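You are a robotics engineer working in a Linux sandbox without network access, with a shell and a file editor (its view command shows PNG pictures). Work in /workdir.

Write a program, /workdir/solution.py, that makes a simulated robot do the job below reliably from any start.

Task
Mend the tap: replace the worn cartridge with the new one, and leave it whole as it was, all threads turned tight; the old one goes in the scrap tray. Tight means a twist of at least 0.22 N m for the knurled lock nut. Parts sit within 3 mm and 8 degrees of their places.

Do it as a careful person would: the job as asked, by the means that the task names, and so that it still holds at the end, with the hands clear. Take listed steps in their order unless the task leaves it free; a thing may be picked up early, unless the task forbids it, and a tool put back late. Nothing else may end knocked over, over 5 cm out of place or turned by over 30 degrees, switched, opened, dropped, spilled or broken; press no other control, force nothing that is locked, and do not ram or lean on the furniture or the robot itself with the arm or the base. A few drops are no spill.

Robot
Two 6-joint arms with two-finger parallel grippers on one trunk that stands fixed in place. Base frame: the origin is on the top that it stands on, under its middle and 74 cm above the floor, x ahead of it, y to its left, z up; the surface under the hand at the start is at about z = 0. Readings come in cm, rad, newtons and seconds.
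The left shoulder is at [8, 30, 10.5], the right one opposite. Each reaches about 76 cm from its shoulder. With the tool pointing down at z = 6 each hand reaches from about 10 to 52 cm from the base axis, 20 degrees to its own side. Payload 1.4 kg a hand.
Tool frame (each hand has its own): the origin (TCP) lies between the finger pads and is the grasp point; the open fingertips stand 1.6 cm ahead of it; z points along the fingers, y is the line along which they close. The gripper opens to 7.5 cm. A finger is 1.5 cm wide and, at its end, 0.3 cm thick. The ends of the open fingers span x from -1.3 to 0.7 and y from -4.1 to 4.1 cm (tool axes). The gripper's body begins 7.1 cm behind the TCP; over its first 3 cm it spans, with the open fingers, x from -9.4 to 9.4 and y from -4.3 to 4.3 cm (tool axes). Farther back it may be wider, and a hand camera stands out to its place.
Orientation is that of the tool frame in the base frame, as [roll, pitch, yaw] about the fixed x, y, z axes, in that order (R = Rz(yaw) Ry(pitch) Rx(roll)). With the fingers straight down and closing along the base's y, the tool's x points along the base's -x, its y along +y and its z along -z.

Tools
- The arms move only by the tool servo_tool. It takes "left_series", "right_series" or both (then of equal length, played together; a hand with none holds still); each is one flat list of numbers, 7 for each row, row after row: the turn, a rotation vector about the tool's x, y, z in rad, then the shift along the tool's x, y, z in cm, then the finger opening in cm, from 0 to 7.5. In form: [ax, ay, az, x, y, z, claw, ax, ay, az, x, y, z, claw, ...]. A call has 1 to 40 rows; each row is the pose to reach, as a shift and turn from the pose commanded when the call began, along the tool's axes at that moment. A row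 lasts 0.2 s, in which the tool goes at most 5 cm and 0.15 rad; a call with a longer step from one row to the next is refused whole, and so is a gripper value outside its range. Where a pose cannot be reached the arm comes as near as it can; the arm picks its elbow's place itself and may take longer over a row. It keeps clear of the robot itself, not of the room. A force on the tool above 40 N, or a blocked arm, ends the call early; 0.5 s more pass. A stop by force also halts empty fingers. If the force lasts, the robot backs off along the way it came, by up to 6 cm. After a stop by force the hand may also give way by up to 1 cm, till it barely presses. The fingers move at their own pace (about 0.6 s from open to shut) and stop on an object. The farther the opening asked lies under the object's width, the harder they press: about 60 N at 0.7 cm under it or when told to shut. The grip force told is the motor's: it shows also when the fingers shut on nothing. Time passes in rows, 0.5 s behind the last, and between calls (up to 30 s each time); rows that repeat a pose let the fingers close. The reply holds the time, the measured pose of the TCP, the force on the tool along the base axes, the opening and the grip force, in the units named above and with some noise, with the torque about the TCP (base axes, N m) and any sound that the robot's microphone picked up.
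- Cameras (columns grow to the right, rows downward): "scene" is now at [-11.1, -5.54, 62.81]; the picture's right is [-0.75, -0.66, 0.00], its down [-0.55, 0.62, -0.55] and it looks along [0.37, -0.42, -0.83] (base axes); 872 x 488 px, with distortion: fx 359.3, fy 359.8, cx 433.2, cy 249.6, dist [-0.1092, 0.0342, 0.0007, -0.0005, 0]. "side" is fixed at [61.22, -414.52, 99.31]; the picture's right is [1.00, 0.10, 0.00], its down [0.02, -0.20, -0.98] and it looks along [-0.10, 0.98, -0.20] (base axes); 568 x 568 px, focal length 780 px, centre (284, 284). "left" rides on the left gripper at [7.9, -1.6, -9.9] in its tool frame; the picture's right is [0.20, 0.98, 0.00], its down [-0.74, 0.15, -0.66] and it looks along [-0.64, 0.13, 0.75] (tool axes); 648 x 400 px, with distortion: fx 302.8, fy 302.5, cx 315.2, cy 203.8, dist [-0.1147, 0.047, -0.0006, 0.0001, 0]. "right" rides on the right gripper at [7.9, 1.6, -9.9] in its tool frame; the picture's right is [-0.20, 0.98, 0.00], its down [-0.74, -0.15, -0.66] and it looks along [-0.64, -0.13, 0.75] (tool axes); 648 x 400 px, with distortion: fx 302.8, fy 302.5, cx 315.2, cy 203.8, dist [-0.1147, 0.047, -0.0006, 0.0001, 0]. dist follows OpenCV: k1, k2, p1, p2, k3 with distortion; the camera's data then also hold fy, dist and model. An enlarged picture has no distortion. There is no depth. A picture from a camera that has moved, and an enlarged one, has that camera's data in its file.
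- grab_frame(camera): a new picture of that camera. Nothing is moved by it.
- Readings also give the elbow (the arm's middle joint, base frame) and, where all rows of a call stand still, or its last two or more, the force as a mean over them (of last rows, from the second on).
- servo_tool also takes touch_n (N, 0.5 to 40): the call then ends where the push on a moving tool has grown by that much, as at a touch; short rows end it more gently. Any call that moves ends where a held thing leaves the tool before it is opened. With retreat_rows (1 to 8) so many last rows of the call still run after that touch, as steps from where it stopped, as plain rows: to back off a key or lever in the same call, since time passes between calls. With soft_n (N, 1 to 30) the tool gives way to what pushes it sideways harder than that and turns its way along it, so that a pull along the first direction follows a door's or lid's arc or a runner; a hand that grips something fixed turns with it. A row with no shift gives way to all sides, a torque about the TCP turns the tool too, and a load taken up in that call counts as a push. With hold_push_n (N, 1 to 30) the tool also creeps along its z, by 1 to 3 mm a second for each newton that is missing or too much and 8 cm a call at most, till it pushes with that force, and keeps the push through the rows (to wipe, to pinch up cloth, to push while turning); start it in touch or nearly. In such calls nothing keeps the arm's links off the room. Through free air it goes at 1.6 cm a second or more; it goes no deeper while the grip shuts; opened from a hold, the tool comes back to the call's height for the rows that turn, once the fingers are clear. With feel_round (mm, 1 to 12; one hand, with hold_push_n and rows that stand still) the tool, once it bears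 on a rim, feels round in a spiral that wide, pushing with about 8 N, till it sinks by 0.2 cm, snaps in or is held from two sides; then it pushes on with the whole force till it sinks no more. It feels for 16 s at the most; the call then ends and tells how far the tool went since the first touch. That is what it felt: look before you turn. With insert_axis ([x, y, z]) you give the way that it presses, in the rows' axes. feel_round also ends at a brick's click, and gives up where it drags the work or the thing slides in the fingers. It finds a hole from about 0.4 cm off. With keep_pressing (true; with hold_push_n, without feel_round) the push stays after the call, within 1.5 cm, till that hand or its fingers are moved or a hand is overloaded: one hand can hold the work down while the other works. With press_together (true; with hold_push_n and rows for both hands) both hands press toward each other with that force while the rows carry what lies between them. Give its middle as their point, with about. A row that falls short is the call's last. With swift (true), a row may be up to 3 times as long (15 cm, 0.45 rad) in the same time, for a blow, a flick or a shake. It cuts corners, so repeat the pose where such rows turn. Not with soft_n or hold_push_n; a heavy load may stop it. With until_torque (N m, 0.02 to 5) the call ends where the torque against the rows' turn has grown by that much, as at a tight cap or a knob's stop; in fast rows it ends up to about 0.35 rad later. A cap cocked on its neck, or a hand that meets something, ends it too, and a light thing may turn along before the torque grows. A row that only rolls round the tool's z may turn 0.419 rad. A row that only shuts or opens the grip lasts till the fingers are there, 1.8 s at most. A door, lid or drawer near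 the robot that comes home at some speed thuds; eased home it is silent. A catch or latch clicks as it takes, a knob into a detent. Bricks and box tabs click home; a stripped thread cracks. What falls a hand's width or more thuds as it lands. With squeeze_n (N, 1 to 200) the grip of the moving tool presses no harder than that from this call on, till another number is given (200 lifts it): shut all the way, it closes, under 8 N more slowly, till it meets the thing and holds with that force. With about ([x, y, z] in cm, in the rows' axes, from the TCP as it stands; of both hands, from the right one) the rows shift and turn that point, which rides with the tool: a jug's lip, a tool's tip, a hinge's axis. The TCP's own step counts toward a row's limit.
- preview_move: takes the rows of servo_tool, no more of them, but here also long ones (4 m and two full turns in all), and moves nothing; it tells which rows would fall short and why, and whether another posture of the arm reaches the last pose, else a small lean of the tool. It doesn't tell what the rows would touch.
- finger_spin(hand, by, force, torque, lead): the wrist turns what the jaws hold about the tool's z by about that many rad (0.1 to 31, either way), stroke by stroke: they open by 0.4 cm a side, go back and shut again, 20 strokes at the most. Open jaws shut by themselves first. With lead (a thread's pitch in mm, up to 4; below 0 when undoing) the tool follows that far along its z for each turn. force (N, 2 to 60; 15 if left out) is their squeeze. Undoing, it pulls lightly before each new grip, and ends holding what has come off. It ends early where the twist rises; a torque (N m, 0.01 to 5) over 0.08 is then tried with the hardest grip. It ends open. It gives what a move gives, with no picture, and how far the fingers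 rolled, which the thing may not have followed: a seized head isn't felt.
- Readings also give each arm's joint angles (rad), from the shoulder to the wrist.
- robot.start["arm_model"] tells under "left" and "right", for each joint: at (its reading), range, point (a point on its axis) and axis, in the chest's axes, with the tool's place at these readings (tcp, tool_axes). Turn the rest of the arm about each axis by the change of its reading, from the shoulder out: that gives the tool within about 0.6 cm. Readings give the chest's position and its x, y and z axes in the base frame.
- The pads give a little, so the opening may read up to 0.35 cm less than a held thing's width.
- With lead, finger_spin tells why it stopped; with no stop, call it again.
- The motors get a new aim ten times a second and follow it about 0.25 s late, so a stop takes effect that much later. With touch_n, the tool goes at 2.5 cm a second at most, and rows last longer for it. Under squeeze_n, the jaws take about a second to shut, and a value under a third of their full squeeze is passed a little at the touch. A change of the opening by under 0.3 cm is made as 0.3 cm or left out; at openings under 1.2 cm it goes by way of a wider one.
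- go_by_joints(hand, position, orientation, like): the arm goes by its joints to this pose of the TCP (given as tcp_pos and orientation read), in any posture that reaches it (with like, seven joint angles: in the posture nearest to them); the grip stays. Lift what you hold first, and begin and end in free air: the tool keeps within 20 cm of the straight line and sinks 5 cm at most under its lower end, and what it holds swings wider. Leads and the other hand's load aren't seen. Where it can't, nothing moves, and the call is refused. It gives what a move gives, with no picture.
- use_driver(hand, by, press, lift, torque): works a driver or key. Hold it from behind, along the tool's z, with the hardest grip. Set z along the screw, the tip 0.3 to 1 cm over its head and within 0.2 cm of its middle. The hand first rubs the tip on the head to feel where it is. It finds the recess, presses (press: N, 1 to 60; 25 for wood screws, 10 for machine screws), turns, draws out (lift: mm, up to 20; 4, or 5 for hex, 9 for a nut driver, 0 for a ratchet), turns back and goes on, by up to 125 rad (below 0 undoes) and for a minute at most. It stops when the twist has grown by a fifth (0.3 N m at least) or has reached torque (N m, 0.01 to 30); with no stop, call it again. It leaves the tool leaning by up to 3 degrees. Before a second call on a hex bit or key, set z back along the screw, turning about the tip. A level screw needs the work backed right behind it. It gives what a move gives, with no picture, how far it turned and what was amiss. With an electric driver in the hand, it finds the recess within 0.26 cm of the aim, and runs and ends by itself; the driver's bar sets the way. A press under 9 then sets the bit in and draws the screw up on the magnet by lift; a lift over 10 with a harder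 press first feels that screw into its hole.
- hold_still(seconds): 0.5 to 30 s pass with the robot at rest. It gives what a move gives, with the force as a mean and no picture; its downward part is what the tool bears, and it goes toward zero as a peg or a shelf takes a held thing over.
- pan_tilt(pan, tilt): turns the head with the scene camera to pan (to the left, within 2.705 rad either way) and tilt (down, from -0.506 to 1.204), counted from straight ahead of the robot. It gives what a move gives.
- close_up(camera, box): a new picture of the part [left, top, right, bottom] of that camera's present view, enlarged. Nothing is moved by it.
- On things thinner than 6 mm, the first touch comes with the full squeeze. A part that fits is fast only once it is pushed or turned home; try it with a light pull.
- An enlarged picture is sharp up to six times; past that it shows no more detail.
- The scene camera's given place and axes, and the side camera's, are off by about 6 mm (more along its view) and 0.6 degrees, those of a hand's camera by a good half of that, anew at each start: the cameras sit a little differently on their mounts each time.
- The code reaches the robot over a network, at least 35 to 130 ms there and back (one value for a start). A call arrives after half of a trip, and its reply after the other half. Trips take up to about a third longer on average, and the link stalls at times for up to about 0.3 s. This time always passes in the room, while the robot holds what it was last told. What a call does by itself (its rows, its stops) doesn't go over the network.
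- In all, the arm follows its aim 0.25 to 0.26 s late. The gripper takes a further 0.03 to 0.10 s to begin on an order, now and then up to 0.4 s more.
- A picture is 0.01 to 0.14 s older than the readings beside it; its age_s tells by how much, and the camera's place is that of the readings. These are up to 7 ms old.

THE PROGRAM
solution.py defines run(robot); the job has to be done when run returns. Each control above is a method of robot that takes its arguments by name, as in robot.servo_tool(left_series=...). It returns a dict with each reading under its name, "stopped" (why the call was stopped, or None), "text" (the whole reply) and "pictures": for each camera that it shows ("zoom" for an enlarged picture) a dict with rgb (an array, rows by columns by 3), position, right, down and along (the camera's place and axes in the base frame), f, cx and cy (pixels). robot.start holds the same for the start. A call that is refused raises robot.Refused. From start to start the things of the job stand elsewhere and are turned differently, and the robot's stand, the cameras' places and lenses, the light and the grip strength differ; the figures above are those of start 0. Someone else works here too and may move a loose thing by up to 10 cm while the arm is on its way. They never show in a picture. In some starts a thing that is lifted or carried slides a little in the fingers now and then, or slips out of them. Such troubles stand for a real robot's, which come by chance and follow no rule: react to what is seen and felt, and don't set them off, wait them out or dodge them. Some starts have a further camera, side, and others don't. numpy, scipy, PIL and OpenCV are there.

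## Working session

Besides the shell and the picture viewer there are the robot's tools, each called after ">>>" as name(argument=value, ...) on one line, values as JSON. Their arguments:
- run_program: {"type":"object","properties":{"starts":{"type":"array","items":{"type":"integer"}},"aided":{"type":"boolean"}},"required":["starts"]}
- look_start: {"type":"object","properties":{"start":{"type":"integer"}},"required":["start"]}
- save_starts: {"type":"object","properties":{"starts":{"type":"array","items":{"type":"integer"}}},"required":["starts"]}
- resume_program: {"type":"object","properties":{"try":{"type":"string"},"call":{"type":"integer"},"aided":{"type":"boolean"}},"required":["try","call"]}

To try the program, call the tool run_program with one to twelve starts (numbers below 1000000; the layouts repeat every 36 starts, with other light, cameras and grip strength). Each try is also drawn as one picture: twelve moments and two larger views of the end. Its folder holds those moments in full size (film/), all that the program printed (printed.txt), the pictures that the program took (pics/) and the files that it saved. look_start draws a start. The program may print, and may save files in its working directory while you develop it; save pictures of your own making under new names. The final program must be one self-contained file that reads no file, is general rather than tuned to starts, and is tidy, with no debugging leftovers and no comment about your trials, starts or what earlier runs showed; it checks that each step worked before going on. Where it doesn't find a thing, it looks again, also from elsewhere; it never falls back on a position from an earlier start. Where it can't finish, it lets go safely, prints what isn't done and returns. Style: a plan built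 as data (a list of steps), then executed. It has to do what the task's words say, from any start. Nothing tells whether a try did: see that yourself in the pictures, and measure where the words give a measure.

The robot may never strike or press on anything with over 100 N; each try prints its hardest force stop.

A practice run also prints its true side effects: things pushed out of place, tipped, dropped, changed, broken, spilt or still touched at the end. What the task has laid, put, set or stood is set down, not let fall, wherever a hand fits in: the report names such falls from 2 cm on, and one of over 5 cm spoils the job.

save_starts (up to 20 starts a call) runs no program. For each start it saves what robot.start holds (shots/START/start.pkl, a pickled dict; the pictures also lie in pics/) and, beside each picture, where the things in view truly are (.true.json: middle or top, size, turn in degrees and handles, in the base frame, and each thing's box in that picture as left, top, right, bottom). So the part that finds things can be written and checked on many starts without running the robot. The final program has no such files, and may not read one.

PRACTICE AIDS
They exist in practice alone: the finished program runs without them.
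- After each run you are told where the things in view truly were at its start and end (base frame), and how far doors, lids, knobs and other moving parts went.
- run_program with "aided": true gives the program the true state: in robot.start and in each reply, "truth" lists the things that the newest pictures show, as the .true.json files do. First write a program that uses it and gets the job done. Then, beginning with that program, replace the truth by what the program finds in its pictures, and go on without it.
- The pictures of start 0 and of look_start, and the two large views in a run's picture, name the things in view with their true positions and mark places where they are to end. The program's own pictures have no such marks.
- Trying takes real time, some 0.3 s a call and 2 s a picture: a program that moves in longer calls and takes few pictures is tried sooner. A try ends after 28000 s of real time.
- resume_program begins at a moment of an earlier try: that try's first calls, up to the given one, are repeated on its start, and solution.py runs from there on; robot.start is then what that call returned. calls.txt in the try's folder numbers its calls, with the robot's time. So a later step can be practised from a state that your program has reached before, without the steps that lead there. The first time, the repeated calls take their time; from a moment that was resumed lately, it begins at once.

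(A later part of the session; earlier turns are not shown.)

```bash
cd /workdir && sed -n 312,356p src/f_job.py; cat src/e_hand.py src/b_parts.py
```

```text
    def stroke_ends(self):
        """The lowest and the highest yaw that the wrist can hold at the nut."""
        yaws = [yaw for yaw in self.hand.polar(self.tap.p)[0] + np.arange(-2.3, 2.3, 0.05)
                if self.hand.reaches(self.grasp_at(NUT, self.on_axis(NUT.seat), yaw))]
        return min(yaws) + 0.1, max(yaws) - 0.1

    def wrist_yaw(self):
        bearing = self.hand.polar(self.tap.p)[0]
        return bearing + wrap(self.hand.tool.yaw - bearing)

    def roll(self, end, rise=0.0, **options):
        """Turns the tool about the nut's axis to the yaw end, rising by rise cm on the way."""
        start = self.wrist_yaw()
        poses = [self.grasp_at(NUT, self.on_axis(self.fitted[NUT] + rise * t), start + t * (end - start))
                 for t in np.linspace(0, 1, int(abs(end - start) / 0.25) + 2)]
        return self.check(self.hand.follow(poses, **{"turn": 0.14, "hold": 0, **options}))

    def regrip_nut(self, yaw, squeeze):
        self.hand.set_opening(NUT.opening)
        self.roll(yaw, turn=0.25, swift=True)
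        self.shut_on(NUT, squeeze)

    def unscrew(self):
        """Turns the nut, stroke by stroke, till a light pull lifts it. Returns the grasp."""
        low, high = self.stroke_ends()
        free = NUT.seat + THREAD_LENGTH
        for _ in range(12):
            self.regrip_nut(low, SQUEEZE)
            rise = min((high - low) / (2 * np.pi) * THREAD_PITCH, max(free + 0.03 - self.fitted[NUT], 0))
            self.roll(high, rise)
            self.fitted[NUT] += rise
            grasp, before = self.grasp_at(NUT, self.on_axis(self.fitted[NUT]), high), self.hand.tool.p[2]
            if self.fitted[NUT] > free - 0.05:
                self.move(grasp.shifted(0.7 * UP), step=0.15, touch_n=12)
                risen = self.hand.tool.p[2] - before
                if risen > 0.35:
                    self.fitted[NUT] += risen
                    return grasp.shifted(risen * UP)
        self.hand.set_opening(NUT.opening)
        raise Trouble("the lock nut doesn't come loose")

    # Putting parts down

    def free_spots(self, part, hands):
        """Poses of the tool for standing the held part on bare bench within the hands' reach, the best first."""


# ---------------------------------------------------------------- the arm

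JOINTS = [0, 1, 3, 4, 5, 6]


class Chain:
    """The arm's kinematics in terms of the motors' readings."""

    def __init__(self, model, chest):
        self.zero = np.array(model["at"])[JOINTS]
        self.low, self.high = (np.array(model["range"])[JOINTS] + [0.025, -0.025]).T
        self.points = np.array(model["point"])[JOINTS] + chest
        self.axes = unit(np.array(model["axis"])[JOINTS])
        self.tool = Pose(Rotation.from_matrix(np.transpose(model["tool_axes"])).as_matrix(), model["tcp"] + chest)

    def forward(self, q):
        """The tool's pose and the Jacobian of its twist."""
        link, points, axes = Pose(), [], []
        for point, axis, angle in zip(self.points, self.axes, q - self.zero):
            points.append(link @ point)
            axes.append(link.R @ axis)
            turn = rot(axis * angle)
            link = link @ Pose(turn, point - turn @ point)
        tool = link @ self.tool
        return tool, np.c_[axes, np.cross(axes, tool.p - points)].T

    def inverse(self, pose, q, offsets):
        """Readings that bring the tool to pose; at a joint's limit the tool leans instead."""
        weights = np.array([2, 2, 2, 1, 1, 1.0])
        for _ in range(25):
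            tool, jacobian = self.forward(q + offsets)
            jacobian, miss = weights[:, None] * jacobian, weights * tool.twist_to(pose)
            step = np.linalg.lstsq(jacobian, miss, rcond=None)[0]
            free = ~(((q >= self.high) & (step > 0)) | ((q <= self.low) & (step < 0)))
            step = np.linalg.lstsq(jacobian * free, miss, rcond=None)[0]
            size = np.abs(step).max()
            q = np.clip(q + step * min(1.0, 0.4 / max(size, 1e-9)), self.low, self.high)
            if size < 1e-3:
                break
        return q


class Hand:
    """One arm with its camera. Poses are true ones: the errors of the readings are calibrated away."""

    def __init__(self, robot, side):
        self.robot, self.side = robot, side
        self.chain = Chain(robot.start["arm_model"][side], np.array(robot.start["chest position"]))
        self.heard = ""
        self.take_readings(robot.start)
        self.aim = self.chain.forward(self.q)[0]
        self.opening = 7.5
        self.offsets, self.foot, self.fix = np.zeros(6), np.zeros(3), Pose()
        self.mount = self.aim.inv() @ Shot(robot.start["pictures"][side]).pose
        self.mount_seen = self.gain = None
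        self.views = []

    def take_readings(self, reply):
        """Keeps a reply's readings; the coarse joint angles are refined by the tool's pose."""
        q = np.array(reply[self.side + "_joint angles"])[JOINTS]
        read = Pose(Rotation.from_euler("xyz", reply[self.side + "_orientation"]).as_matrix(),
                    reply[self.side + "_tcp_pos"])
        tool, jacobian = self.chain.forward(q)
        self.q = q + np.linalg.lstsq(jacobian, tool.twist_to(read), rcond=None)[0]
        self.twist = reply[self.side + "_ft_torque"][2]
        self.width = reply[self.side + "_gripper_width"]
        self.heard += str(reply.get("heard", ""))

    def modelled(self, q):
        return self.chain.forward(q + self.offsets)[0].shifted(self.foot)

    @property
    def tool(self):
        return self.fix @ self.modelled(self.q)

    def polar(self, point):
        """Bearing and distance of a point from the arm's foot."""
        x, y = point[:2] - self.chain.points[0, :2] - self.foot[:2]
        return np.arctan2(y, x), np.hypot(x, y)

    def joints_for(self, pose, near=None):
        if near is None:
            bearing = self.polar(pose.p)[0]
            near = np.array([bearing, 0.2, 1.9, 1.2, 1.57, np.clip(wrap(bearing - pose.yaw), -2, 2)])
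        return self.chain.inverse((self.fix.inv() @ pose).shifted(-self.foot), near, self.offsets)

    def reaches(self, pose, lean=0.01):
        miss = (self.fix @ self.modelled(self.joints_for(pose))).twist_to(pose)
        return np.linalg.norm(miss[:3]) < lean and np.linalg.norm(miss[3:]) < 0.3

    # Seeing

    def look(self):
        picture = self.robot.grab_frame(camera=self.side)["pictures"][self.side]
        if self.gain is None:
            self.gain = white_balance(Shot(picture))
        return Shot(picture, self.gain).placed(self.tool @ self.mount)

    def zoom(self, shot, points):
        """A close-up, from where shot was taken, of the part of it that shows these points."""
        return close_up(self.robot, self.side, shot, points).placed(self.tool @ self.mount)

    def fingers(self):
        return self.tool, fingers_solid(self.width)

    def find_mount(self):
        """Measures where the camera sits against the open fingers."""
        shot = self.zoom(self.look(), self.tool @ [(x, y, z) for x, z in ((1, 2.2), (-1, -1.5)) for y in (-5, 5)])
        fit = sight_fingers(shot.placed(self.mount), self.width)
        if fit.support < 0.5:
            return False
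        self.mount_seen = self.mount, fit
        self.mount = fit.pose.inv() @ self.mount
        return True

    def sight_tap(self, tap, reach=1.0):
        """Looks at the tap's board and corrects the hand's pose by it. Returns the picture, or None."""
        shot = self.look()
        fit = sight_board(shot, tap, [0.03 * reach] * 3 + [0.7 * reach] * 3, reach)
        if fit.support < 0.3:
            return None
        camera = tap @ fit.pose.inv() @ shot.pose
        carry = np.eye(6)
        carry[3:, :3] = np.cross(np.eye(3), camera.p - tap.p).T
        spread = carry @ np.linalg.inv(fit.information) @ carry.T + np.diag([0.002] * 3 + [0.04] * 3) ** 2
        if all(np.abs(q - self.q).max() > 0.08 for q, _, _ in self.views) and len(self.views) < 12:
            self.views.append((self.q, camera, np.linalg.inv(np.linalg.cholesky(spread))))
            self.calibrate()
        self.fix = camera @ self.mount.inv() @ self.modelled(self.q).inv()
        return shot.placed(camera)

    def calibrate(self):
        """Fits the joints' offsets, the arm's foot and the camera's mount to the views of the tap."""
        given, fingers = self.mount_seen
        trust = np.linalg.cholesky(fingers.information).T

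        def misses(x):
            self.offsets, self.foot = x[:6], x[6:9]
            self.mount = fingers.pose.nudged(x[9:]).inv() @ given
            rows = [weight @ (self.modelled(q) @ self.mount).twist_to(camera) for q, camera, weight in self.views]
            return np.concatenate(rows + [x[:6] / [0.03, 0.015, 0.015, 0.06, 0.06, 0.06], x[6:9] / [1, 1, 0.4],
                                          trust @ x[9:]])

        misses(least_squares(misses, np.r_[self.offsets, self.foot, np.zeros(6)], loss="soft_l1", f_scale=2,
                             x_scale="jac", max_nfev=15).x)

    # Moving

    def follow(self, poses, opening=None, step=2.5, turn=0.12, hold=1, **options):
        """Goes through the poses, by at most step cm and turn rad a row. Returns the last reply."""
        self.opening = self.opening if opening is None else opening
        q, aims = self.joints_for(poses[0], self.q), [self.aim]
        for pose in poses:
            q = self.joints_for(pose, q)
            aims.append(self.chain.forward(q)[0])
        legs = [a.twist_to(b) for a, b in zip(aims, aims[1:])]
        costs = [max(np.linalg.norm(leg[:3]) / turn, np.linalg.norm(leg[3:]) / step, 1e-6) for leg in legs]
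        marks = np.r_[0, np.cumsum(costs)]
        shares = np.ones(int(np.ceil(marks[-1])) + (marks[-1] > 1.5))
        shares[[0, -1]] = 0.5
        stations = np.interp(np.cumsum(shares) / shares.sum() * marks[-1], marks, np.arange(len(marks)))
        stations = np.minimum(stations, len(legs) - 1e-9)
        rows = [aims[int(s)].nudged(legs[int(s)] * (s % 1)) for s in stations] + [aims[-1]] * hold
        return self.play(rows, [self.opening] * len(rows), **options)

    def play(self, aims, openings, **options):
        """Sends poses, given as readings, as rows; a stop or a shortfall ends them early."""
        while True:
            count = next((i for i, aim in enumerate(aims[:40]) if (self.aim.inv() @ aim).R.trace() < -0.9),
                         min(len(aims), 40))
            rows = [self.aim.inv() @ aim for aim in aims[:count]]
            series = [np.r_[rotvec(row.R), row.p, opening] for row, opening in zip(rows, openings)]
            reply = self.robot.servo_tool(**{self.side + "_series": np.ravel(series).tolist()}, **options)
            self.take_readings(reply)
            if reply["stopped"] or any("out of reach" in key for key in reply):
                self.rebase()
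                return reply
            self.aim, aims, openings = aims[count - 1], aims[count:], openings[count:]
            if not aims:
                return reply

    def rebase(self):
        """Counts the next move from where the tool is."""
        self.aim = self.chain.forward(self.q)[0]

    def take_up_lag(self):
        """Lets the next move make up for most of what the tool trails its aim by."""
        lag = self.aim.twist_to(self.chain.forward(self.q)[0])
        self.aim = self.aim.nudged(0.7 * lag * np.repeat([np.linalg.norm(lag[:3]) > 0.018, 1], 3))

    def go(self, pose, **options):
        return self.follow([pose], **options)

    def set_opening(self, opening, **options):
        self.opening = opening
        return self.play([self.aim] * 2, [opening] * 2, **options)


# ---------------------------------------------------------------- what the things look like

BOARD = np.array([4.49, 9.99, 0.2, 0.67])
BODY_DOTS = np.array([(0, 7.505, 3.557), (0, -7.505, 3.557)])
BODY_TOP, STEM_TOP = 7.1, 11.2
THREAD_PITCH, THREAD_LENGTH = 0.15, 0.48
TRAY = np.array([6.5, 5.5, 2.8])
TRAY_FLOOR = 0.4
FINGER_OUTLINE = np.array([(0.63, 0.63, -0.5), (0.604, 0.278, 1.575), (0.604, 0, 1.575),
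                           (-0.47, 0, 1.585), (-1.665, 0, 0.3), (-4.135, 0.16, -2.5)])


def fingers_solid(opening):
    solid = Solid()
    waist = [(x, y, -0.7) for x in (0.65, -2.6) for y in (0, 0.7)]
    tip = [(x, y, 1.62) for x in (0.65, -0.5) for y in (0, 0.32)] + [(-1.7, 0, 0.3)]
    root = [(x, y, -7.1) for x in (0.65, -7) for y in (0, 2.5)] + [(0.65, 2.5, -5.4)]
    for side in (-1, 1):
        for corners in (tip + waist, waist + root):
            solid.hull((np.array(corners) + [0, opening / 2, 0]) * [1, side, 1], spacing=0.9)
    return solid.box((-9.4, 2.2), (-6.5, 6.5), (-10, -7.1), spacing=1.5)


def cartridge_body():
    return Solid().lathe([(0, 0), (1.58, 0), (1.75, 0.17), (1.75, 3.4), (1.65, 3.5), (1.2, 3.5),
                          (1.2, 5.54), (1.09, 5.65), (0, 5.65)], creases=(5,))


def with_keys(solid):
    """Adds the cartridge's square stem and its two lugs."""
    solid.box((-0.445, 0.445), (-0.445, 0.445), (5.55, 7.6), spacing=0.07)
    for side in (-1, 1):
        solid.box((-0.235, 0.235), (1.6 * side, 2.045 * side), (2.66, 3.48), spacing=0.07)
    return solid


def lever_solid():
    handle = [(x, side * y, z) for side in (-1, 1) for x, low, high in ((-1.2, 1.99, 2.66), (-9.14, 3.1, 3.81))
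              for y, z in ((0.79, low), (0.94, low + 0.15), (0.94, high - 0.15), (0.79, high))]
    return Solid().lathe([(0, 0), (2.1, 0), (2.1, 2.56), (1.79, 2.86), (0, 2.86)]).hull(handle, spacing=0.2)


@dataclasses.dataclass(eq=False)
class Part:
    """A part of the tap; its frame has the origin under its axis and, when fitted, the tap's axes."""

    name: str
    solid: Solid
    radius: float
    height: float
    width: float            # across the fingers
    grip: float             # height of the TCP over its foot
    seat: float             # height of its foot when it is fitted
    entry: float            # height of its foot where the close fit begins
    colour: str = ""
    keyed: bool = False
    dots: tuple = ()

    @property
    def clear(self):
        """The height of its foot at which it is just free of the tap."""
        return BODY_TOP if self.keyed else STEM_TOP

    @property
    def opening(self):
        return min(self.width + 2.0, 7.5)


CARTRIDGE_BODY, CARTRIDGE_KEYS = cartridge_body(), with_keys(Solid())
TAP_BODY = Solid().lathe([(0, 0), (2.8, 0), (2.8, 5.8), (2.1, 5.8), (2.1, 7.1), (1.7, 7.1), (1.7, 3.5), (0, 3.5)])
CARTRIDGE = dict(solid=with_keys(cartridge_body()), radius=2.05, height=7.6, width=2.4, grip=5.35,
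                 seat=3.6, entry=BODY_TOP, keyed=True)
WORN = Part("worn cartridge", **CARTRIDGE)
NEW = Part("new cartridge", colour="blue", **CARTRIDGE)
NUT = Part("lock nut", Solid().lathe([(2.1, 0), (2.37, 0), (2.45, 0.08), (2.45, 1.45), (2.37, 1.53), (1.315, 1.53),
                                      (1.255, 1.47), (1.255, 1.2), (2.1, 1.2)]),
           radius=2.45, height=1.53, width=4.9, grip=1.85, seat=5.92, entry=8.05, colour="brass")
RING = Part("red ring", Solid().lathe([(1.34, 0), (1.62, 0), (1.7, 0.08), (1.7, 0.85), (1.62, 0.93), (1.34, 0.93),
                                       (1.26, 0.85), (1.26, 0.08)]),
            radius=1.7, height=0.93, width=3.4, grip=1.75, seat=7.45, entry=9.25, colour="red")
DOME = Part("dome", Solid().lathe([(2.51, 0), (2.8, 0), (2.8, 1.92), (1.595, 3.25), (1.275, 3.25), (2.51, 1.82)],
                                  creases=(2, 3, 4)),
            radius=2.8, height=3.25, width=5.6, grip=1.95, seat=5.8, entry=7.45)
LEVER = Part("lever", lever_solid(), radius=2.1, height=3.85, width=4.2, grip=2.2, seat=9.3, entry=STEM_TOP,
             dots=((0, 0.8, 2.864), (0, -0.8, 2.864)))
```

```bash
cd /workdir && cat src/a_geom.py
```

```text
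import collections
import copy
import dataclasses

import cv2
import numpy as np
from scipy.ndimage import distance_transform_edt, maximum_filter1d
from scipy.optimize import least_squares
from scipy.spatial import ConvexHull
from scipy.spatial.transform import Rotation

UP = np.array([0.0, 0.0, 1.0])
BENCH_COLOUR = np.array([100, 128, 150], np.float32)

Fit = collections.namedtuple("Fit", "pose information support")


# ---------------------------------------------------------------- poses

def rot(vector):
    return cv2.Rodrigues(np.asarray(vector, float))[0]


def rotvec(matrix):
    return Rotation.from_matrix(matrix).as_rotvec()


def unit(v):
    return v / np.maximum(np.linalg.norm(v, axis=-1, keepdims=True), 1e-12)


def wrap(angle, period=2 * np.pi):
    return (angle + period / 2) % period - period / 2


def turn_between(a, b):
    """The shortest rotation that takes direction a to direction b."""
    axis = np.cross(a, b)
    return rot(unit(axis) * np.arctan2(np.linalg.norm(axis), a @ b))


class Pose:
    """A rigid placement: rotation R and position p (cm)."""

    def __init__(self, R=None, p=(0, 0, 0)):
        self.R = np.eye(3) if R is None else np.array(R, float)
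        self.p = np.array(p, float)

    def __matmul__(self, other):
        if isinstance(other, Pose):
            return Pose(self.R @ other.R, self.R @ other.p + self.p)
        return np.asarray(other, float) @ self.R.T + self.p

    def inv(self):
        return Pose(self.R.T, -self.R.T @ self.p)

    def shifted(self, by):
        return Pose(self.R, self.p + by)

    def nudged(self, twist):
        """Turned about its own origin by twist[:3] and shifted by twist[3:], in the outer axes."""
        return Pose(rot(twist[:3]) @ self.R, self.p + twist[3:])

    def twist_to(self, other):
        return np.r_[rotvec(other.R @ self.R.T), other.p - self.p]

    @property
    def yaw(self):
        return np.arctan2(-self.R[0, 1], self.R[1, 1])

    @property
    def tilt(self):
        return np.arccos(np.clip(self.R[2, 2], -1, 1))


def upright(yaw, p=(0, 0, 0)):
    return Pose(rot(yaw * UP), p)


def pointing_down(yaw, p):
    return Pose(rot(yaw * UP) @ np.diag([-1.0, 1.0, -1.0]), p)


# ---------------------------------------------------------------- shapes

class Solid:
    """A shape as sampled edges, each with the normals of its two faces."""

    def __init__(self):
        self.edges = np.zeros((0, 13))
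        self.tests = []

    def _add(self, point, tangent, normal_a, normal_b, crease):
        columns = np.broadcast_arrays(point, tangent, normal_a, normal_b)
        rows = np.concatenate(columns, axis=-1).reshape(-1, 12)
        self.edges = np.vstack([self.edges, np.c_[rows, np.full(len(rows), crease)]])

    def lathe(self, profile, creases=()):
        """Adds a turned body; profile is its counter-clockwise outline as (radius, height)."""
        profile = np.array(profile, float)
        step = np.roll(profile, -1, axis=0) - profile
        normals = unit(np.c_[step[:, 1], -step[:, 0]])
        angles = np.arange(72) * np.pi / 36

        def swept(rz, turn=0.0):
            a = angles + turn
            return np.c_[rz[0] * np.cos(a), rz[0] * np.sin(a), np.full(len(a), rz[1])]

        for i, corner in enumerate(profile):
            convex = step[i - 1, 0] * step[i, 1] - step[i - 1, 1] * step[i, 0] > 0
            if corner[0] > 0 and (convex or i in creases):
                self._add(swept(corner), swept((1, 0), np.pi / 2),
                          swept(normals[i - 1]), swept(normals[i]), i in creases)
            length = np.linalg.norm(step[i])
            if normals[i, 0] > 0.1 and length > 0.4:
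                for t in np.linspace(0, 1, int(length / 0.15) + 2)[1:-1]:
                    self._add(swept(corner + t * step[i]), swept(step[i] / length),
                              swept(normals[i], -np.pi / 72), swept(normals[i], np.pi / 72), False)

        def inside(points):
            r, z = np.hypot(points[..., 0], points[..., 1]), points[..., 2]
            odd = np.zeros(r.shape, bool)
            for (r0, z0), (dr, dz) in zip(profile, step):
                if dz:
                    t = (z - z0) / dz
                    odd ^= (t >= 0) & (t < 1) & (r < r0 + t * dr)
            return odd

        self.tests.append(inside)
        return self

    def hull(self, corners, creases=False, spacing=0.12):
        """Adds the convex body that has these corners."""
        corners = np.array(corners, float)
        hull = ConvexHull(corners)
        planes = hull.equations
        for face, others in enumerate(hull.neighbors):
            for k, other in enumerate(others):
                if other > face and planes[face, :3] @ planes[other, :3] < 0.999:
                    a, b = corners[np.delete(hull.simplices[face], k)]
                    t = np.linspace(0, 1, int(np.linalg.norm(b - a) / spacing) + 3)[1:-1, None]
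                    self._add(a + t * (b - a), unit(b - a), planes[face, :3], planes[other, :3], creases)
        planes = np.unique(planes.round(6), axis=0)
        self.tests.append(lambda points: np.all(points @ planes[:, :3].T + planes[:, 3] < 0, axis=-1))
        return self

    def box(self, xs, ys, zs, creases=False, spacing=0.12):
        return self.hull([(x, y, z) for x in xs for y in ys for z in zs], creases, spacing)

    def inside(self, points):
        return np.any([test(points) for test in self.tests], axis=0)

    def hides(self, points, eye, reach=9.0):
        """Which of the points the solid hides from the eye (both in its own frame)."""
        steps = np.arange(0.08, reach, 0.12)
        return self.inside(points[:, None] + steps[:, None] * unit(eye - points)[:, None]).any(axis=1)

    def outline(self, eye):
        """Points and tangents of the edges that show from the eye."""
        point, tangent, normal_a, normal_b = np.split(self.edges[:, :12], 4, axis=1)
        front_a, front_b = (np.sum(n * (eye - point), axis=1) > 0 for n in (normal_a, normal_b))
        shown = np.flatnonzero((front_a != front_b) | (front_a & front_b & (self.edges[:, 12] > 0)))
        lifted = point[shown] + 0.02 * unit(normal_a[shown] + normal_b[shown])
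        shown = shown[~self.hides(lifted, eye)]
        return point[shown], tangent[shown]


# ---------------------------------------------------------------- pictures

class Shot:
    """A picture with its camera model; pose places the camera (x right, y down, z along)."""

    def __init__(self, picture, gain=1.0):
        self.gain = np.float32(gain)
        self.image = picture["rgb"].astype(np.float32) * self.gain
        self.size = np.array(self.image.shape[1::-1])
        self.focal = np.array([picture["f"], picture.get("fy", picture["f"])])
        self.centre = np.array([picture["cx"], picture["cy"]]) - 0.5
        self.dist = np.array(picture.get("dist", np.zeros(5)), float)
        axes = np.column_stack([picture[k] for k in ("right", "down", "along")])
        self.pose = Pose(Rotation.from_matrix(axes).as_matrix(), picture["position"])

    def placed(self, pose):
        moved = copy.copy(self)
        moved.pose = pose
        return moved

    def project(self, points):
        local = (np.asarray(points, float) - self.pose.p) @ self.pose.R
        depth = np.maximum(local[..., 2], 1e-3)
        x, y = np.clip(local[..., 0] / depth, -9, 9), np.clip(local[..., 1] / depth, -9, 9)
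        k1, k2, p1, p2, k3 = self.dist
        r2 = x * x + y * y
        radial = 1 + r2 * (k1 + r2 * (k2 + r2 * k3))
        return np.stack([x * radial + 2 * p1 * x * y + p2 * (r2 + 2 * x * x),
                         y * radial + p1 * (r2 + 2 * y * y) + 2 * p2 * x * y], -1) * self.focal + self.centre

    def rays(self, pixels):
        flat = (np.asarray(pixels, float).reshape(-1, 1, 2) - self.centre) / self.focal
        flat = cv2.undistortPointsIter(flat, np.eye(3), self.dist, None, None, (3, 30, 1e-9)).reshape(-1, 2)
        return unit(np.c_[flat, np.ones(len(flat))] @ self.pose.R.T)

    def at_height(self, pixels, z):
        rays = self.rays(pixels)
        return self.pose.p + rays * ((z - self.pose.p[2]) / rays[:, 2])[:, None]

    def within(self, pixels, margin=0):
        return np.all((pixels >= margin) & (pixels <= self.size - 1 - margin), axis=-1)

    def scale_at(self, point):
        """Pixels per cm at a point."""
        return self.focal[0] / max((point - self.pose.p) @ self.pose.R[:, 2], 1.0)

    def normals(self, points, tangents):
        pixels = self.project(points)
        along = unit(self.project(points + 0.01 * tangents) - pixels)
        return pixels, np.stack([along[..., 1], -along[..., 0]], -1)


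def sample(image, pixels):
    grid = pixels.reshape(len(pixels), -1, 2).astype(np.float32)
    values = cv2.remap(image, grid[..., 0], grid[..., 1], cv2.INTER_LINEAR, borderMode=cv2.BORDER_REPLICATE)
    return values.reshape(pixels.shape[:-1] + image.shape[2:])


def profiles(image, pixels, normals, offsets):
    """The image along each normal, averaged over three neighbouring lines."""
    sideways = np.stack([-normals[:, 1], normals[:, 0]], -1)
    lines = pixels[:, None] + offsets[:, None] * normals[:, None]
    return sum(sample(image, lines + k * sideways[:, None]) for k in (-1, 0, 1)) / 3


def nearest_edges(image, pixels, normals, width, levels=None):
    """Offset along each normal to the most likely edge, and how clear that edge is (0 to 1).

    With levels, only a fall from above the first to below the second counts."""
    reach = int(4 * width) + 8
    offsets = 0.5 * np.arange(-reach, reach + 1)
    values = profiles(image, pixels, normals, offsets).reshape(len(pixels), len(offsets), -1)
    slope = np.linalg.norm(values[:, 7:-3] - values[:, 3:-7], axis=2)
    left, mid, right = slope[:, :-2], slope[:, 1:-1], slope[:, 2:]
    offsets = offsets[6:-6]
    clear = np.where((mid >= left) & (mid > right), mid ** 2 / (mid ** 2 + 14.0 ** 2), 0)
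    if levels:
        clear *= (values[:, :-12, 0] > levels[0]) & (values[:, 12:, 0] < levels[1])
    best = np.arange(len(pixels)), np.argmax(clear * np.exp(-0.5 * (offsets / width) ** 2), axis=1)
    bend = np.minimum(left[best] + right[best] - 2 * mid[best], -1e-6)
    return offsets[best[1]] + np.clip(0.25 * (left[best] - right[best]) / bend, -0.5, 0.5), clear[best]


def solve_pose(shot, pose, points, targets, normals, weights, prior, scale):
    """Moves pose so that its points project onto the lines through targets (robustly).

    prior is (pose, axes, spreads): the spreads of turn and shift along those axes.
    Returns the pose, its information matrix and the misses in pixels."""
    anchor, axes, spreads = prior
    stiff = np.kron(np.eye(2), axes.T) / np.asarray(spreads, float)[:, None]
    for _ in range(5):
        world = pose @ points
        pixels = shot.project(world)
        miss = np.sum((targets - pixels) * normals, axis=1)
        slope = np.stack([np.sum((shot.project(world + 1e-3 * e) - pixels) * normals, axis=1)
                          for e in np.eye(3)], 1) * 1e3
        jacobian = np.c_[np.cross(world - pose.p, slope), slope]
        w = weights / (1 + (miss / scale) ** 2) / (3 * scale) ** 2
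        information = jacobian.T @ (w[:, None] * jacobian) + stiff.T @ stiff
        pull = jacobian.T @ (w * miss) + stiff.T @ stiff @ pose.twist_to(anchor)
        pose = pose.nudged(np.linalg.solve(information, pull))
    return pose, information, miss
```

```bash
cd /workdir && cat src/c_see.py src/d_scene.py
```

```text
# ---------------------------------------------------------------- the tap's board

def board_outline(eye, spacing=0.3):
    """Points, tangents and outward directions along the board's silhouette, in the tap's frame."""
    a, b, low, high = BOARD
    corners = np.array([(a, b), (-a, b), (-a, -b), (a, -b), (a, b)])
    rows = []
    for p, q in zip(corners[:-1], corners[1:]):
        along = unit(q - p)
        out = np.array([along[1], -along[0]])
        z = low if (eye[:2] - p) @ out > 0 else high
        rows += [np.r_[p + t * (q - p), z, along, 0, out, 0]
                 for t in np.linspace(0.04, 0.96, int(np.abs(q - p).round().max() / spacing))]
    return np.split(np.array(rows), 3, axis=1)


def find_dots(shot, point, colour):
    """Centres of the red (colour 0) or blue (colour 2) spots that are as large as a dot at point."""
    image = shot.image
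    excess = image[..., colour] - image[..., 1 - colour // 2]
    strength = excess / (2 * image[..., colour] - excess + 30)
    count, labels, stats, _ = cv2.connectedComponentsWithStats((strength > 0.36).astype(np.uint8))
    area = shot.scale_at(point) ** 2
    centres = []
    for i in range(1, count):
        x, y, w, h, size = stats[i]
        corners = np.array([(x, y), (x + w, y + h)])
        if 0.1 * area < size < 1.3 * area and size > 0.5 * w * h and shot.within(corners, 3).all():
            box = np.s_[y - 2:y + h + 2, x - 2:x + w + 2]
            weight = np.clip(1.6 * excess[box] / np.median(excess[box][labels[box] == i]) - 0.4, 0, 1)
            moments = cv2.moments(weight.astype(np.float32))
            centres.append((x - 2 + moments["m10"] / moments["m00"], y - 2 + moments["m01"] / moments["m00"]))
    return np.array(centres).reshape(-1, 2)


def with_dots(marks, shot, pose, points, dots, reach):
    """Adds to marks (points, targets, normals, weights) the dots that lie within reach pixels of their points."""
    for point, found in zip(points, dots):
        gaps = np.linalg.norm(found - shot.project(pose @ point), axis=1)
        if len(gaps) and gaps.min() < reach:
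            extra = [point] * 2, [found[gaps.argmin()]] * 2, np.eye(2), [30.0] * 2
            marks = [np.concatenate(pair) for pair in zip(marks, extra)]
    return marks


def board_marks(shot, warmth, pose, width):
    """Pairs the board's outline with the edges between wood and bench."""
    points, tangents, _ = board_outline(pose.inv() @ shot.pose.p)
    pixels, normals = shot.normals(pose @ points, tangents @ pose.R.T)
    offsets, clear = nearest_edges(warmth, pixels, -normals, width, levels=(20, -6))
    return points, pixels - offsets[:, None] * normals, normals, clear * shot.within(pixels, 4)


def sight_board(shot, guess, spreads, reach):
    """Fits the tap's board and dots; guess may be reach cm off. Returns a Fit."""
    warmth = shot.image[..., 0] - shot.image[..., 2]
    dots = [find_dots(shot, guess @ point, colour) for point, colour in zip(BODY_DOTS, (0, 2))]
    points, _, out = board_outline(guess.inv() @ shot.pose.p, 0.8)
    steps = np.arange(-reach, reach + 0.01, 0.25)
    shifts = np.array([(x, y, 0) for x in steps for y in steps])[:, None]
    sign = np.clip(warmth / 15, -1, 1)
    trials = []
    for yaw in np.arange(-2, 3) * 0.015 * reach:
        turned = guess.nudged(np.r_[yaw * UP, 0, 0, 0])
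        inner, outer = (shot.project(turned @ (points + d * out) + shifts) for d in (-0.35, 0.35))
        scores = (np.minimum(sample(sign, inner), -sample(sign, outer)).clip(0) * shot.within(inner)).sum(1)
        trials.append((scores.max(), turned.shifted(shifts[scores.argmax(), 0])))
    pose = max(trials, key=lambda trial: trial[0])[1]
    for width in np.maximum(np.array([0.6, 0.3, 0.15, 0.1]) * shot.scale_at(pose.p), 1.2):
        marks = with_dots(board_marks(shot, warmth, pose, width), shot, pose, BODY_DOTS, dots, 3 * width)
        pose, information, miss = solve_pose(shot, pose, *marks, (guess, np.eye(3), spreads), width / 4)
    weights = marks[3] * (np.abs(miss) < 0.3 * width + 0.5)
    return Fit(pose, information, weights.sum() / 300)


# ---------------------------------------------------------------- the fingers

def sight_fingers(shot, opening):
    """Where the tool's frame lies, from its fingers' outline; shot is placed in the supposed frame."""
    rows = []
    for side in (-1, 1):
        corners = (FINGER_OUTLINE + [0, opening / 2, 0]) * [1, side, 1]
        for a, b, count in zip(corners[:-1], corners[1:], (12, 3, 6, 6, 10)):
            rows += [np.r_[a + t * (b - a), -side * unit(b - a)] for t in np.linspace(0.2, 0.8, count)]
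    points, tangents = np.split(np.array(rows), 2, axis=1)
    pixels, normals = shot.normals(points, tangents)
    scale = shot.scale_at(np.zeros(3))
    steps = np.arange(-0.9, 0.91, 0.04) * scale
    shifts = np.array([(x, y) for x in steps for y in steps])[:, None]
    light = np.minimum(shot.image.max(axis=2), 90)
    contrast = sample(light, pixels + shifts + 0.1 * scale * normals) - sample(light, pixels + shifts - 0.1 * scale * normals)
    pose = Pose(p=shot.pose.R[:, :2] @ shifts[contrast.sum(axis=1).argmax(), 0] / scale)
    for width in np.array([0.15, 0.08, 0.05]) * scale:
        pixels, normals = shot.normals(pose @ points, tangents @ pose.R.T)
        offsets, clear = nearest_edges(shot.image, pixels, normals, width)
        prior = Pose(), np.eye(3), [0.003] * 3 + [0.3] * 3
        pose, information, miss = solve_pose(shot, pose, points, pixels + offsets[:, None] * normals, normals,
                                             clear, prior, width / 4)
    return Fit(pose, information, np.mean(clear * (np.abs(miss) < 0.03 * scale)))


# ---------------------------------------------------------------- parts

def edge_field(shot, blur):
    """Per pixel, how much an edge there runs along or across, as the cosine and sine of twice its angle."""
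    smooth = cv2.GaussianBlur(shot.image, (0, 0), 0.8)
    gx, gy = (cv2.Sobel(smooth, cv2.CV_32F, k, 1 - k) / 8 for k in (1, 0))
    xx, yy, xy = (gx * gx).sum(axis=2), (gy * gy).sum(axis=2), (gx * gy).sum(axis=2)
    return cv2.GaussianBlur(np.dstack([xx - yy, 2 * xy]) / (xx + yy + 6.0 ** 2)[..., None], (0, 0), blur)


def seen_outline(shot, solid, pose, screens):
    """The solid's outline (own frame) that lies in the picture and behind none of the screens."""
    points, tangents = solid.outline(pose.inv() @ shot.pose.p)
    shown = shot.within(shot.project(pose @ points), 3)
    for place, screen in screens:
        shown &= ~screen.hides(place.inv() @ (pose @ points), place.inv() @ shot.pose.p)
    return points[shown], tangents[shown]


def edge_scores(shot, field, pose, outline, shifts):
    """How well the outline follows edges, for each shift of the pose."""
    points, tangents = pose @ outline[0], outline[1] @ pose.R.T
    if len(points) < 10:
        return np.zeros(len(shifts))
    normals = shot.normals(points, tangents)[1]
    doubled = np.c_[normals[:, 0] ** 2 - normals[:, 1] ** 2, 2 * normals[:, 0] * normals[:, 1]]
    return np.sum(sample(field, shot.project(points + shifts[:, None])) * doubled, axis=2).mean(axis=1)


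def best_shift(shot, solid, pose, screens, axes, reach, depths):
    """The pose, shifted along two axes and in depth, at which the outline follows edges best."""
    steps = np.linspace(-reach, reach, 17)
    shifts = np.array([(a, b, depth) for a in steps for b in steps for depth in depths])
    shifts = shifts @ np.vstack([axes, unit(pose.p - shot.pose.p)])
    field = edge_field(shot, max(0.075 * reach * shot.scale_at(pose.p), 0.6))
    outline = [rows[::2] for rows in seen_outline(shot, solid, pose, screens)]
    return pose.shifted(shifts[edge_scores(shot, field, pose, outline, shifts).argmax()])


def refine(shot, part, pose, prior, screens, widths, solid=None):
    """Draws the part's outline onto the nearest edges; widths (cm) say how far these may be."""
    dots = [find_dots(shot, pose @ point, colour) for point, colour in zip(part.dots, (0, 2))]
    for width in np.maximum(np.array(widths) * shot.scale_at(pose.p), 0.9):
        points, tangents = seen_outline(shot, solid or part.solid, pose, screens)
        if len(points) < 20:
            return Fit(pose, np.eye(6), 0.0)
        pixels, normals = shot.normals(pose @ points, tangents @ pose.R.T)
        offsets, clear = nearest_edges(shot.image, pixels, normals, width)
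        marks = points, pixels + offsets[:, None] * normals, normals, clear
        marks = with_dots(marks, shot, pose, part.dots, dots, 5 * width)
        pose, information, miss = solve_pose(shot, pose, *marks, prior, width / 2)
    return Fit(pose, information, np.average(np.minimum(marks[3], 1) * (np.abs(miss) < width),
                                             weights=np.maximum(marks[3] / 3, 1)))


def likely_turns(shot, pose, screens):
    """The cartridge's pose, turned about its axis to where the edges of lugs and stem show best."""
    field = edge_field(shot, max(0.025 * shot.scale_at(pose.p), 0.6))
    turned = [pose @ upright(yaw) for yaw in np.radians(np.arange(-90, 90, 3))]
    outlines = [seen_outline(shot, CARTRIDGE_KEYS, p, screens + [(pose, CARTRIDGE_BODY)]) for p in turned]
    scores = np.array([edge_scores(shot, field, p, outline, np.zeros((1, 3)))[0] * len(outline[0])
                       for p, outline in zip(turned, outlines)])
    peaks = np.flatnonzero((scores >= np.roll(scores, 1)) & (scores >= np.roll(scores, -1)))
    return [turned[i] for i in peaks[np.argsort(-scores[peaks])][:4]]


def fit_part(shot, part, guess, axes, spreads, screens, reach=0.6):
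    """Fits a part near guess; spreads say how far it may turn about and shift along the axes."""
    solid = CARTRIDGE_BODY if part.keyed else part.solid
    loosest = axes.T[np.argsort(spreads[3:])[1:]]
    pose = best_shift(shot, solid, guess, screens, loosest, reach, np.arange(-3, 4) * 0.4 if min(spreads[3:]) > 0.5 else [0])
    fit = refine(shot, part, pose, (guess, axes, spreads), screens, (0.2, 0.12, 0.07, 0.04, 0.03), solid)
    if not part.keyed or fit.support < 0.3:
        return fit
    fits = [refine(shot, part, pose, (pose, axes, spreads), screens, (0.05, 0.03, 0.025))
            for pose in likely_turns(shot, fit.pose, screens)]
    return max(fits, key=lambda fit: fit.support)


def surroundings(part, pose, margin):
    """The corners of the space that a close-up of the part should show."""
    corners = np.array([(x, y, z) for x in (-1, 1) for y in (-1, 1) for z in (0, 1)])
    corners = corners * [part.radius + margin, part.radius + margin, part.height]
    return pose @ np.vstack([corners] + [(-5.5, 0, 3)] * (part is LEVER))


def close_up(robot, camera, shot, points):
    """An enlarged picture of the part of shot that shows these points."""
    pixels = shot.project(points)
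    low, high = pixels.min(axis=0), pixels.max(axis=0)
    half = shot.size / 2 * np.clip(np.max((high - low) / shot.size), 0.17, 0.98)
    middle = np.clip((low + high) / 2, half + 1, shot.size - half - 1)
    box = np.r_[middle - half, middle + half].round().tolist()
    return Shot(robot.close_up(camera=camera, box=box)["pictures"]["zoom"], shot.gain)


# ---------------------------------------------------------------- the bench, seen from above

CELL = 0.5
BENCH_GRID = np.stack(np.meshgrid(np.arange(-10, 66, CELL), np.arange(-70, 70, CELL), indexing="ij"), -1)


def cell_of(points):
    index = np.round((np.asarray(points)[..., :2] - BENCH_GRID[0, 0]) / CELL).astype(int)
    return tuple(np.moveaxis(np.clip(index, 0, np.array(BENCH_GRID.shape[:2]) - 1), -1, 0))


def white_balance(shot):
    """The channel gains that bring the bench top in front of the robot to BENCH_COLOUR."""
    pixels = shot.project([(x, y, 0) for x in range(4, 41) for y in range(-50, 51)])
    colours = sample(shot.image, pixels[shot.within(pixels)]) + 1
    bluish = (colours[:, 1] > 50) & (colours[:, 2] > 1.05 * colours[:, 0]) & (colours[:, 2] < 2.4 * colours[:, 0])
    return BENCH_COLOUR / np.median(colours[bluish], axis=0) if bluish.sum() > 30 else 1.0


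def coloured(image, name):
    """Which pixels of a white-balanced image have the named colour."""
    r, g, b = np.moveaxis(image + 1, -1, 0)
    if name == "bench":
        return (np.abs(np.log(b / r) - 0.42) < 0.2) & (np.abs(np.log(g / r) - 0.26) < 0.12) & (g > 42) & (g < 190)
    if name == "red":
        return (r - g) / (r + g + 30) > 0.33
    if name == "blue":
        return ((b - r) / (b + r + 30) > 0.4) & (b > 1.4 * g)
    yellowness = (r - b) / (r + b + 30)
    return (g > 0.55 * r) & (g < 0.95 * r) & (yellowness > (0.3 if name == "brass" else 0.15))


def from_above(shot, mask, z):
    """The mask as it lies on the bench's grid at height z; 0 where the picture doesn't reach."""
    pixels = shot.project(np.dstack([BENCH_GRID, np.full(BENCH_GRID.shape[:2], z)]))
    return sample(mask.astype(np.float32), pixels) * shot.within(pixels)


def find_slab(shots, colour, half, z):
    """The place and turn at which a coloured rectangle fits the pictures best, with its score."""
    inner = np.max([from_above(s, coloured(s.image, colour), z) for s in shots], axis=0)
    bench = np.max([from_above(s, coloured(s.image, "bench"), z) for s in shots], axis=0)
    steps = np.arange(-28, 29) * CELL
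    around = np.stack(np.meshgrid(steps, steps, indexing="ij"), -1)
    best = 0.0, None
    for yaw in np.radians(np.arange(-90, 90, 5)):
        beyond = np.max(np.abs(around @ rot(yaw * UP)[:2, :2]) - half, axis=-1)
        body, rim = np.clip(0.5 - beyond / CELL, 0, 1), np.clip(1.5 - np.abs(beyond - 1.0) / CELL, 0, 1)
        body, rim = (np.float32(k / k.sum()) for k in (body, rim))
        fill = cv2.filter2D(inner, -1, body)
        score = np.sqrt(np.abs(fill)) * (fill + cv2.filter2D(bench - inner, -1, rim) - 2 * cv2.filter2D(bench, -1, body))
        peak = np.unravel_index(score.argmax(), score.shape)
        if score[peak] > best[0]:
            best = score[peak], upright(yaw, (*BENCH_GRID[peak], 0))
    return best[1], best[0]


def find_tap(shot):
    """The tap's frame: origin on the bench under its axis, y toward the red dot. None if not seen."""
    guess, score = find_slab([shot], "wood", BOARD[:2], 0.5)
    if score < 0.2:
        return None
    spreads = [1e-4, 1e-4, 0.1, 2, 2, 1e-3]
    fit = sight_board(shot, guess, spreads, 1.0)
    around = np.array([(x, y, 0) for x in (-0.25, 0, 0.25) for y in (-0.25, 0, 0.25)])
    red, blue = (sample(shot.image[..., 0] - shot.image[..., 2], shot.project(fit.pose @ (dot + around))).mean()
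                 for dot in BODY_DOTS)
    if fit.support < 0.2 or abs(red - blue) < 25:
        return None
    return upright(fit.pose.yaw + np.pi * (red < blue), (*fit.pose.p[:2], 0))


def find_tray(shots):
    pose, score = find_slab(shots, "red", TRAY[:2] + 0.6, TRAY[2] / 2)
    return pose if score > 0.5 else None


def blue_things(shot):
    """Places on the bench of blue things as large as a cartridge's body, the likeliest first."""
    count, labels, stats, centres = cv2.connectedComponentsWithStats(coloured(shot.image, "blue").astype(np.uint8))
    bench, found = coloured(shot.image, "bench"), []
    for i in range(1, count):
        place = shot.at_height(centres[i], 1.7)[0]
        area = stats[i, 4] / shot.scale_at(place) ** 2
        if 2.5 < area < 22 and 0 < place[0] < 60 and abs(place[1]) < 65:
            ring = shot.project([place * [1, 1, 0] + 4 * rot(a * UP)[0] for a in np.arange(24) * np.pi / 12])
            on_bench = sample(bench.astype(np.float32), ring).mean()
            if on_bench > 0.2:
                found.append((on_bench * min(area, 9), place * [1, 1, 0]))
    return [place for _, place in sorted(found, key=lambda f: -f[0])]


def share_of(shot, part, pose, colour):
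    """How much of the part's silhouette has the colour."""
    mask = np.zeros(shot.image.shape[:2], np.uint8)
    cv2.fillConvexPoly(mask, cv2.convexHull(shot.project(pose @ part.solid.edges[:, :3]).astype(np.int32)), 1)
    return coloured(shot.image[mask > 0], colour).mean() if mask.any() else 0.0


def right_colour(shot, part, pose):
    if part.colour:
        return share_of(shot, part, pose, part.colour) > 0.25
    return max(share_of(shot, part, pose, colour) for colour in ("red", "blue")) < 0.25


def lever_guesses(shot, around):
    """Poses of the lever, standing on the bench, that would explain a red and a blue dot."""
    height = LEVER.dots[0][2]
    red, blue = (find_dots(shot, around + height * UP, colour) for colour in (0, 2))
    if not (len(red) and len(blue)):
        return []
    return [upright(np.arctan2(b[0] - r[0], r[1] - b[1]), (r + b) / 2 - height * UP)
            for r in shot.at_height(red, height) for b in shot.at_height(blue, height)
            if abs(np.linalg.norm(r - b) - 1.6) < 0.35]


def standing_guesses(shot, part, around, reach, screens):
    """Poses near a point of the bench at which the part may be standing, the likeliest first."""
    if part.dots:
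        return sorted(lever_guesses(shot, around), key=lambda pose: np.linalg.norm(pose.p - around))[:3]
    field = edge_field(shot, 1.3)
    shifts = np.array([(x, y, 0) for x in np.arange(-1.5, 1.5, 0.15) for y in np.arange(-1.5, 1.5, 0.15)])
    tiles = np.arange(-round(reach / 3), round(reach / 3) + 1) * 3
    found = []
    for tile in (upright(0, around + (x, y, 0)) for x in tiles for y in tiles):
        if shot.within(shot.project(tile.p + part.height / 2 * UP), 5):
            outline = [rows[::3] for rows in seen_outline(shot, CARTRIDGE_BODY if part.keyed else part.solid, tile, screens)]
            scores = edge_scores(shot, field, tile, outline, shifts) * min(1.0, len(outline[0]) / 25)
            pose = tile.shifted(shifts[scores.argmax()])
            if scores.max() > 0.12 and right_colour(shot, part, pose):
                found.append((scores.max(), pose))
    return [pose for _, pose in sorted(found, key=lambda f: -f[0])[:3]]


# ---------------------------------------------------------------- keeping clear

Block = collections.namedtuple("Block", "place half top")


def blocks_of(part, pose):
    blocks = [Block(upright(pose.yaw, pose.p), (part.radius, part.radius), pose.p[2] + part.height)]
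    if part is LEVER:
        blocks.append(Block(upright(pose.yaw, pose @ (-5, 0, 0)), (4.3, 1.0), pose.p[2] + part.height))
    return blocks


def gaps(points, blocks):
    """For each block and point: the level distance from the block and the height over its top."""
    beside = [np.linalg.norm(np.maximum(np.abs((b.place.inv() @ points)[..., :2]) - b.half, 0), axis=-1) for b in blocks]
    return np.array(beside), np.array([points[..., 2] - b.top for b in blocks])


def clearance(points, blocks):
    """The least distance of a set of points (the last but one axis) from the blocks."""
    beside, above = gaps(points, blocks)
    return np.hypot(beside, np.maximum(above, 0)).min(axis=(0, -1))


def hand_points(opening):
    """Points on the underside of the gripper, in the tool's frame."""
    finger = [(0.6, 0.3, 1.6), (-0.5, 0.3, 1.6), (-1.7, 0.5, 0.3), (0.6, 0.7, -0.7), (-4.1, 1.3, -2.5), (0.6, 1.6, -3),
              (-2, 1.6, -3), (0.6, 2.5, -5.4), (-3, 2.5, -5.4), (-6, 2.2, -5.4), (0.6, 0, -3), (-3, 0, -3)]
    fingers = [(x, side * (y + opening / 2), z) for x, y, z in finger for side in (-1, 1)]
    return np.array(fingers + [(x, y, -7.1) for x in np.linspace(-9.4, 9.4, 7) for y in np.linspace(-5.5, 5.5, 5)])


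def part_points(part):
    """Points on the underside of a part, in its own frame."""
    rim = [part.radius * rot(a * UP)[0] for a in np.arange(8) * np.pi / 4]
    return np.array(rim + [(x, y, 2) for x in (-4, -6.5, -9.2) for y in (-1, 1) if part is LEVER])
```

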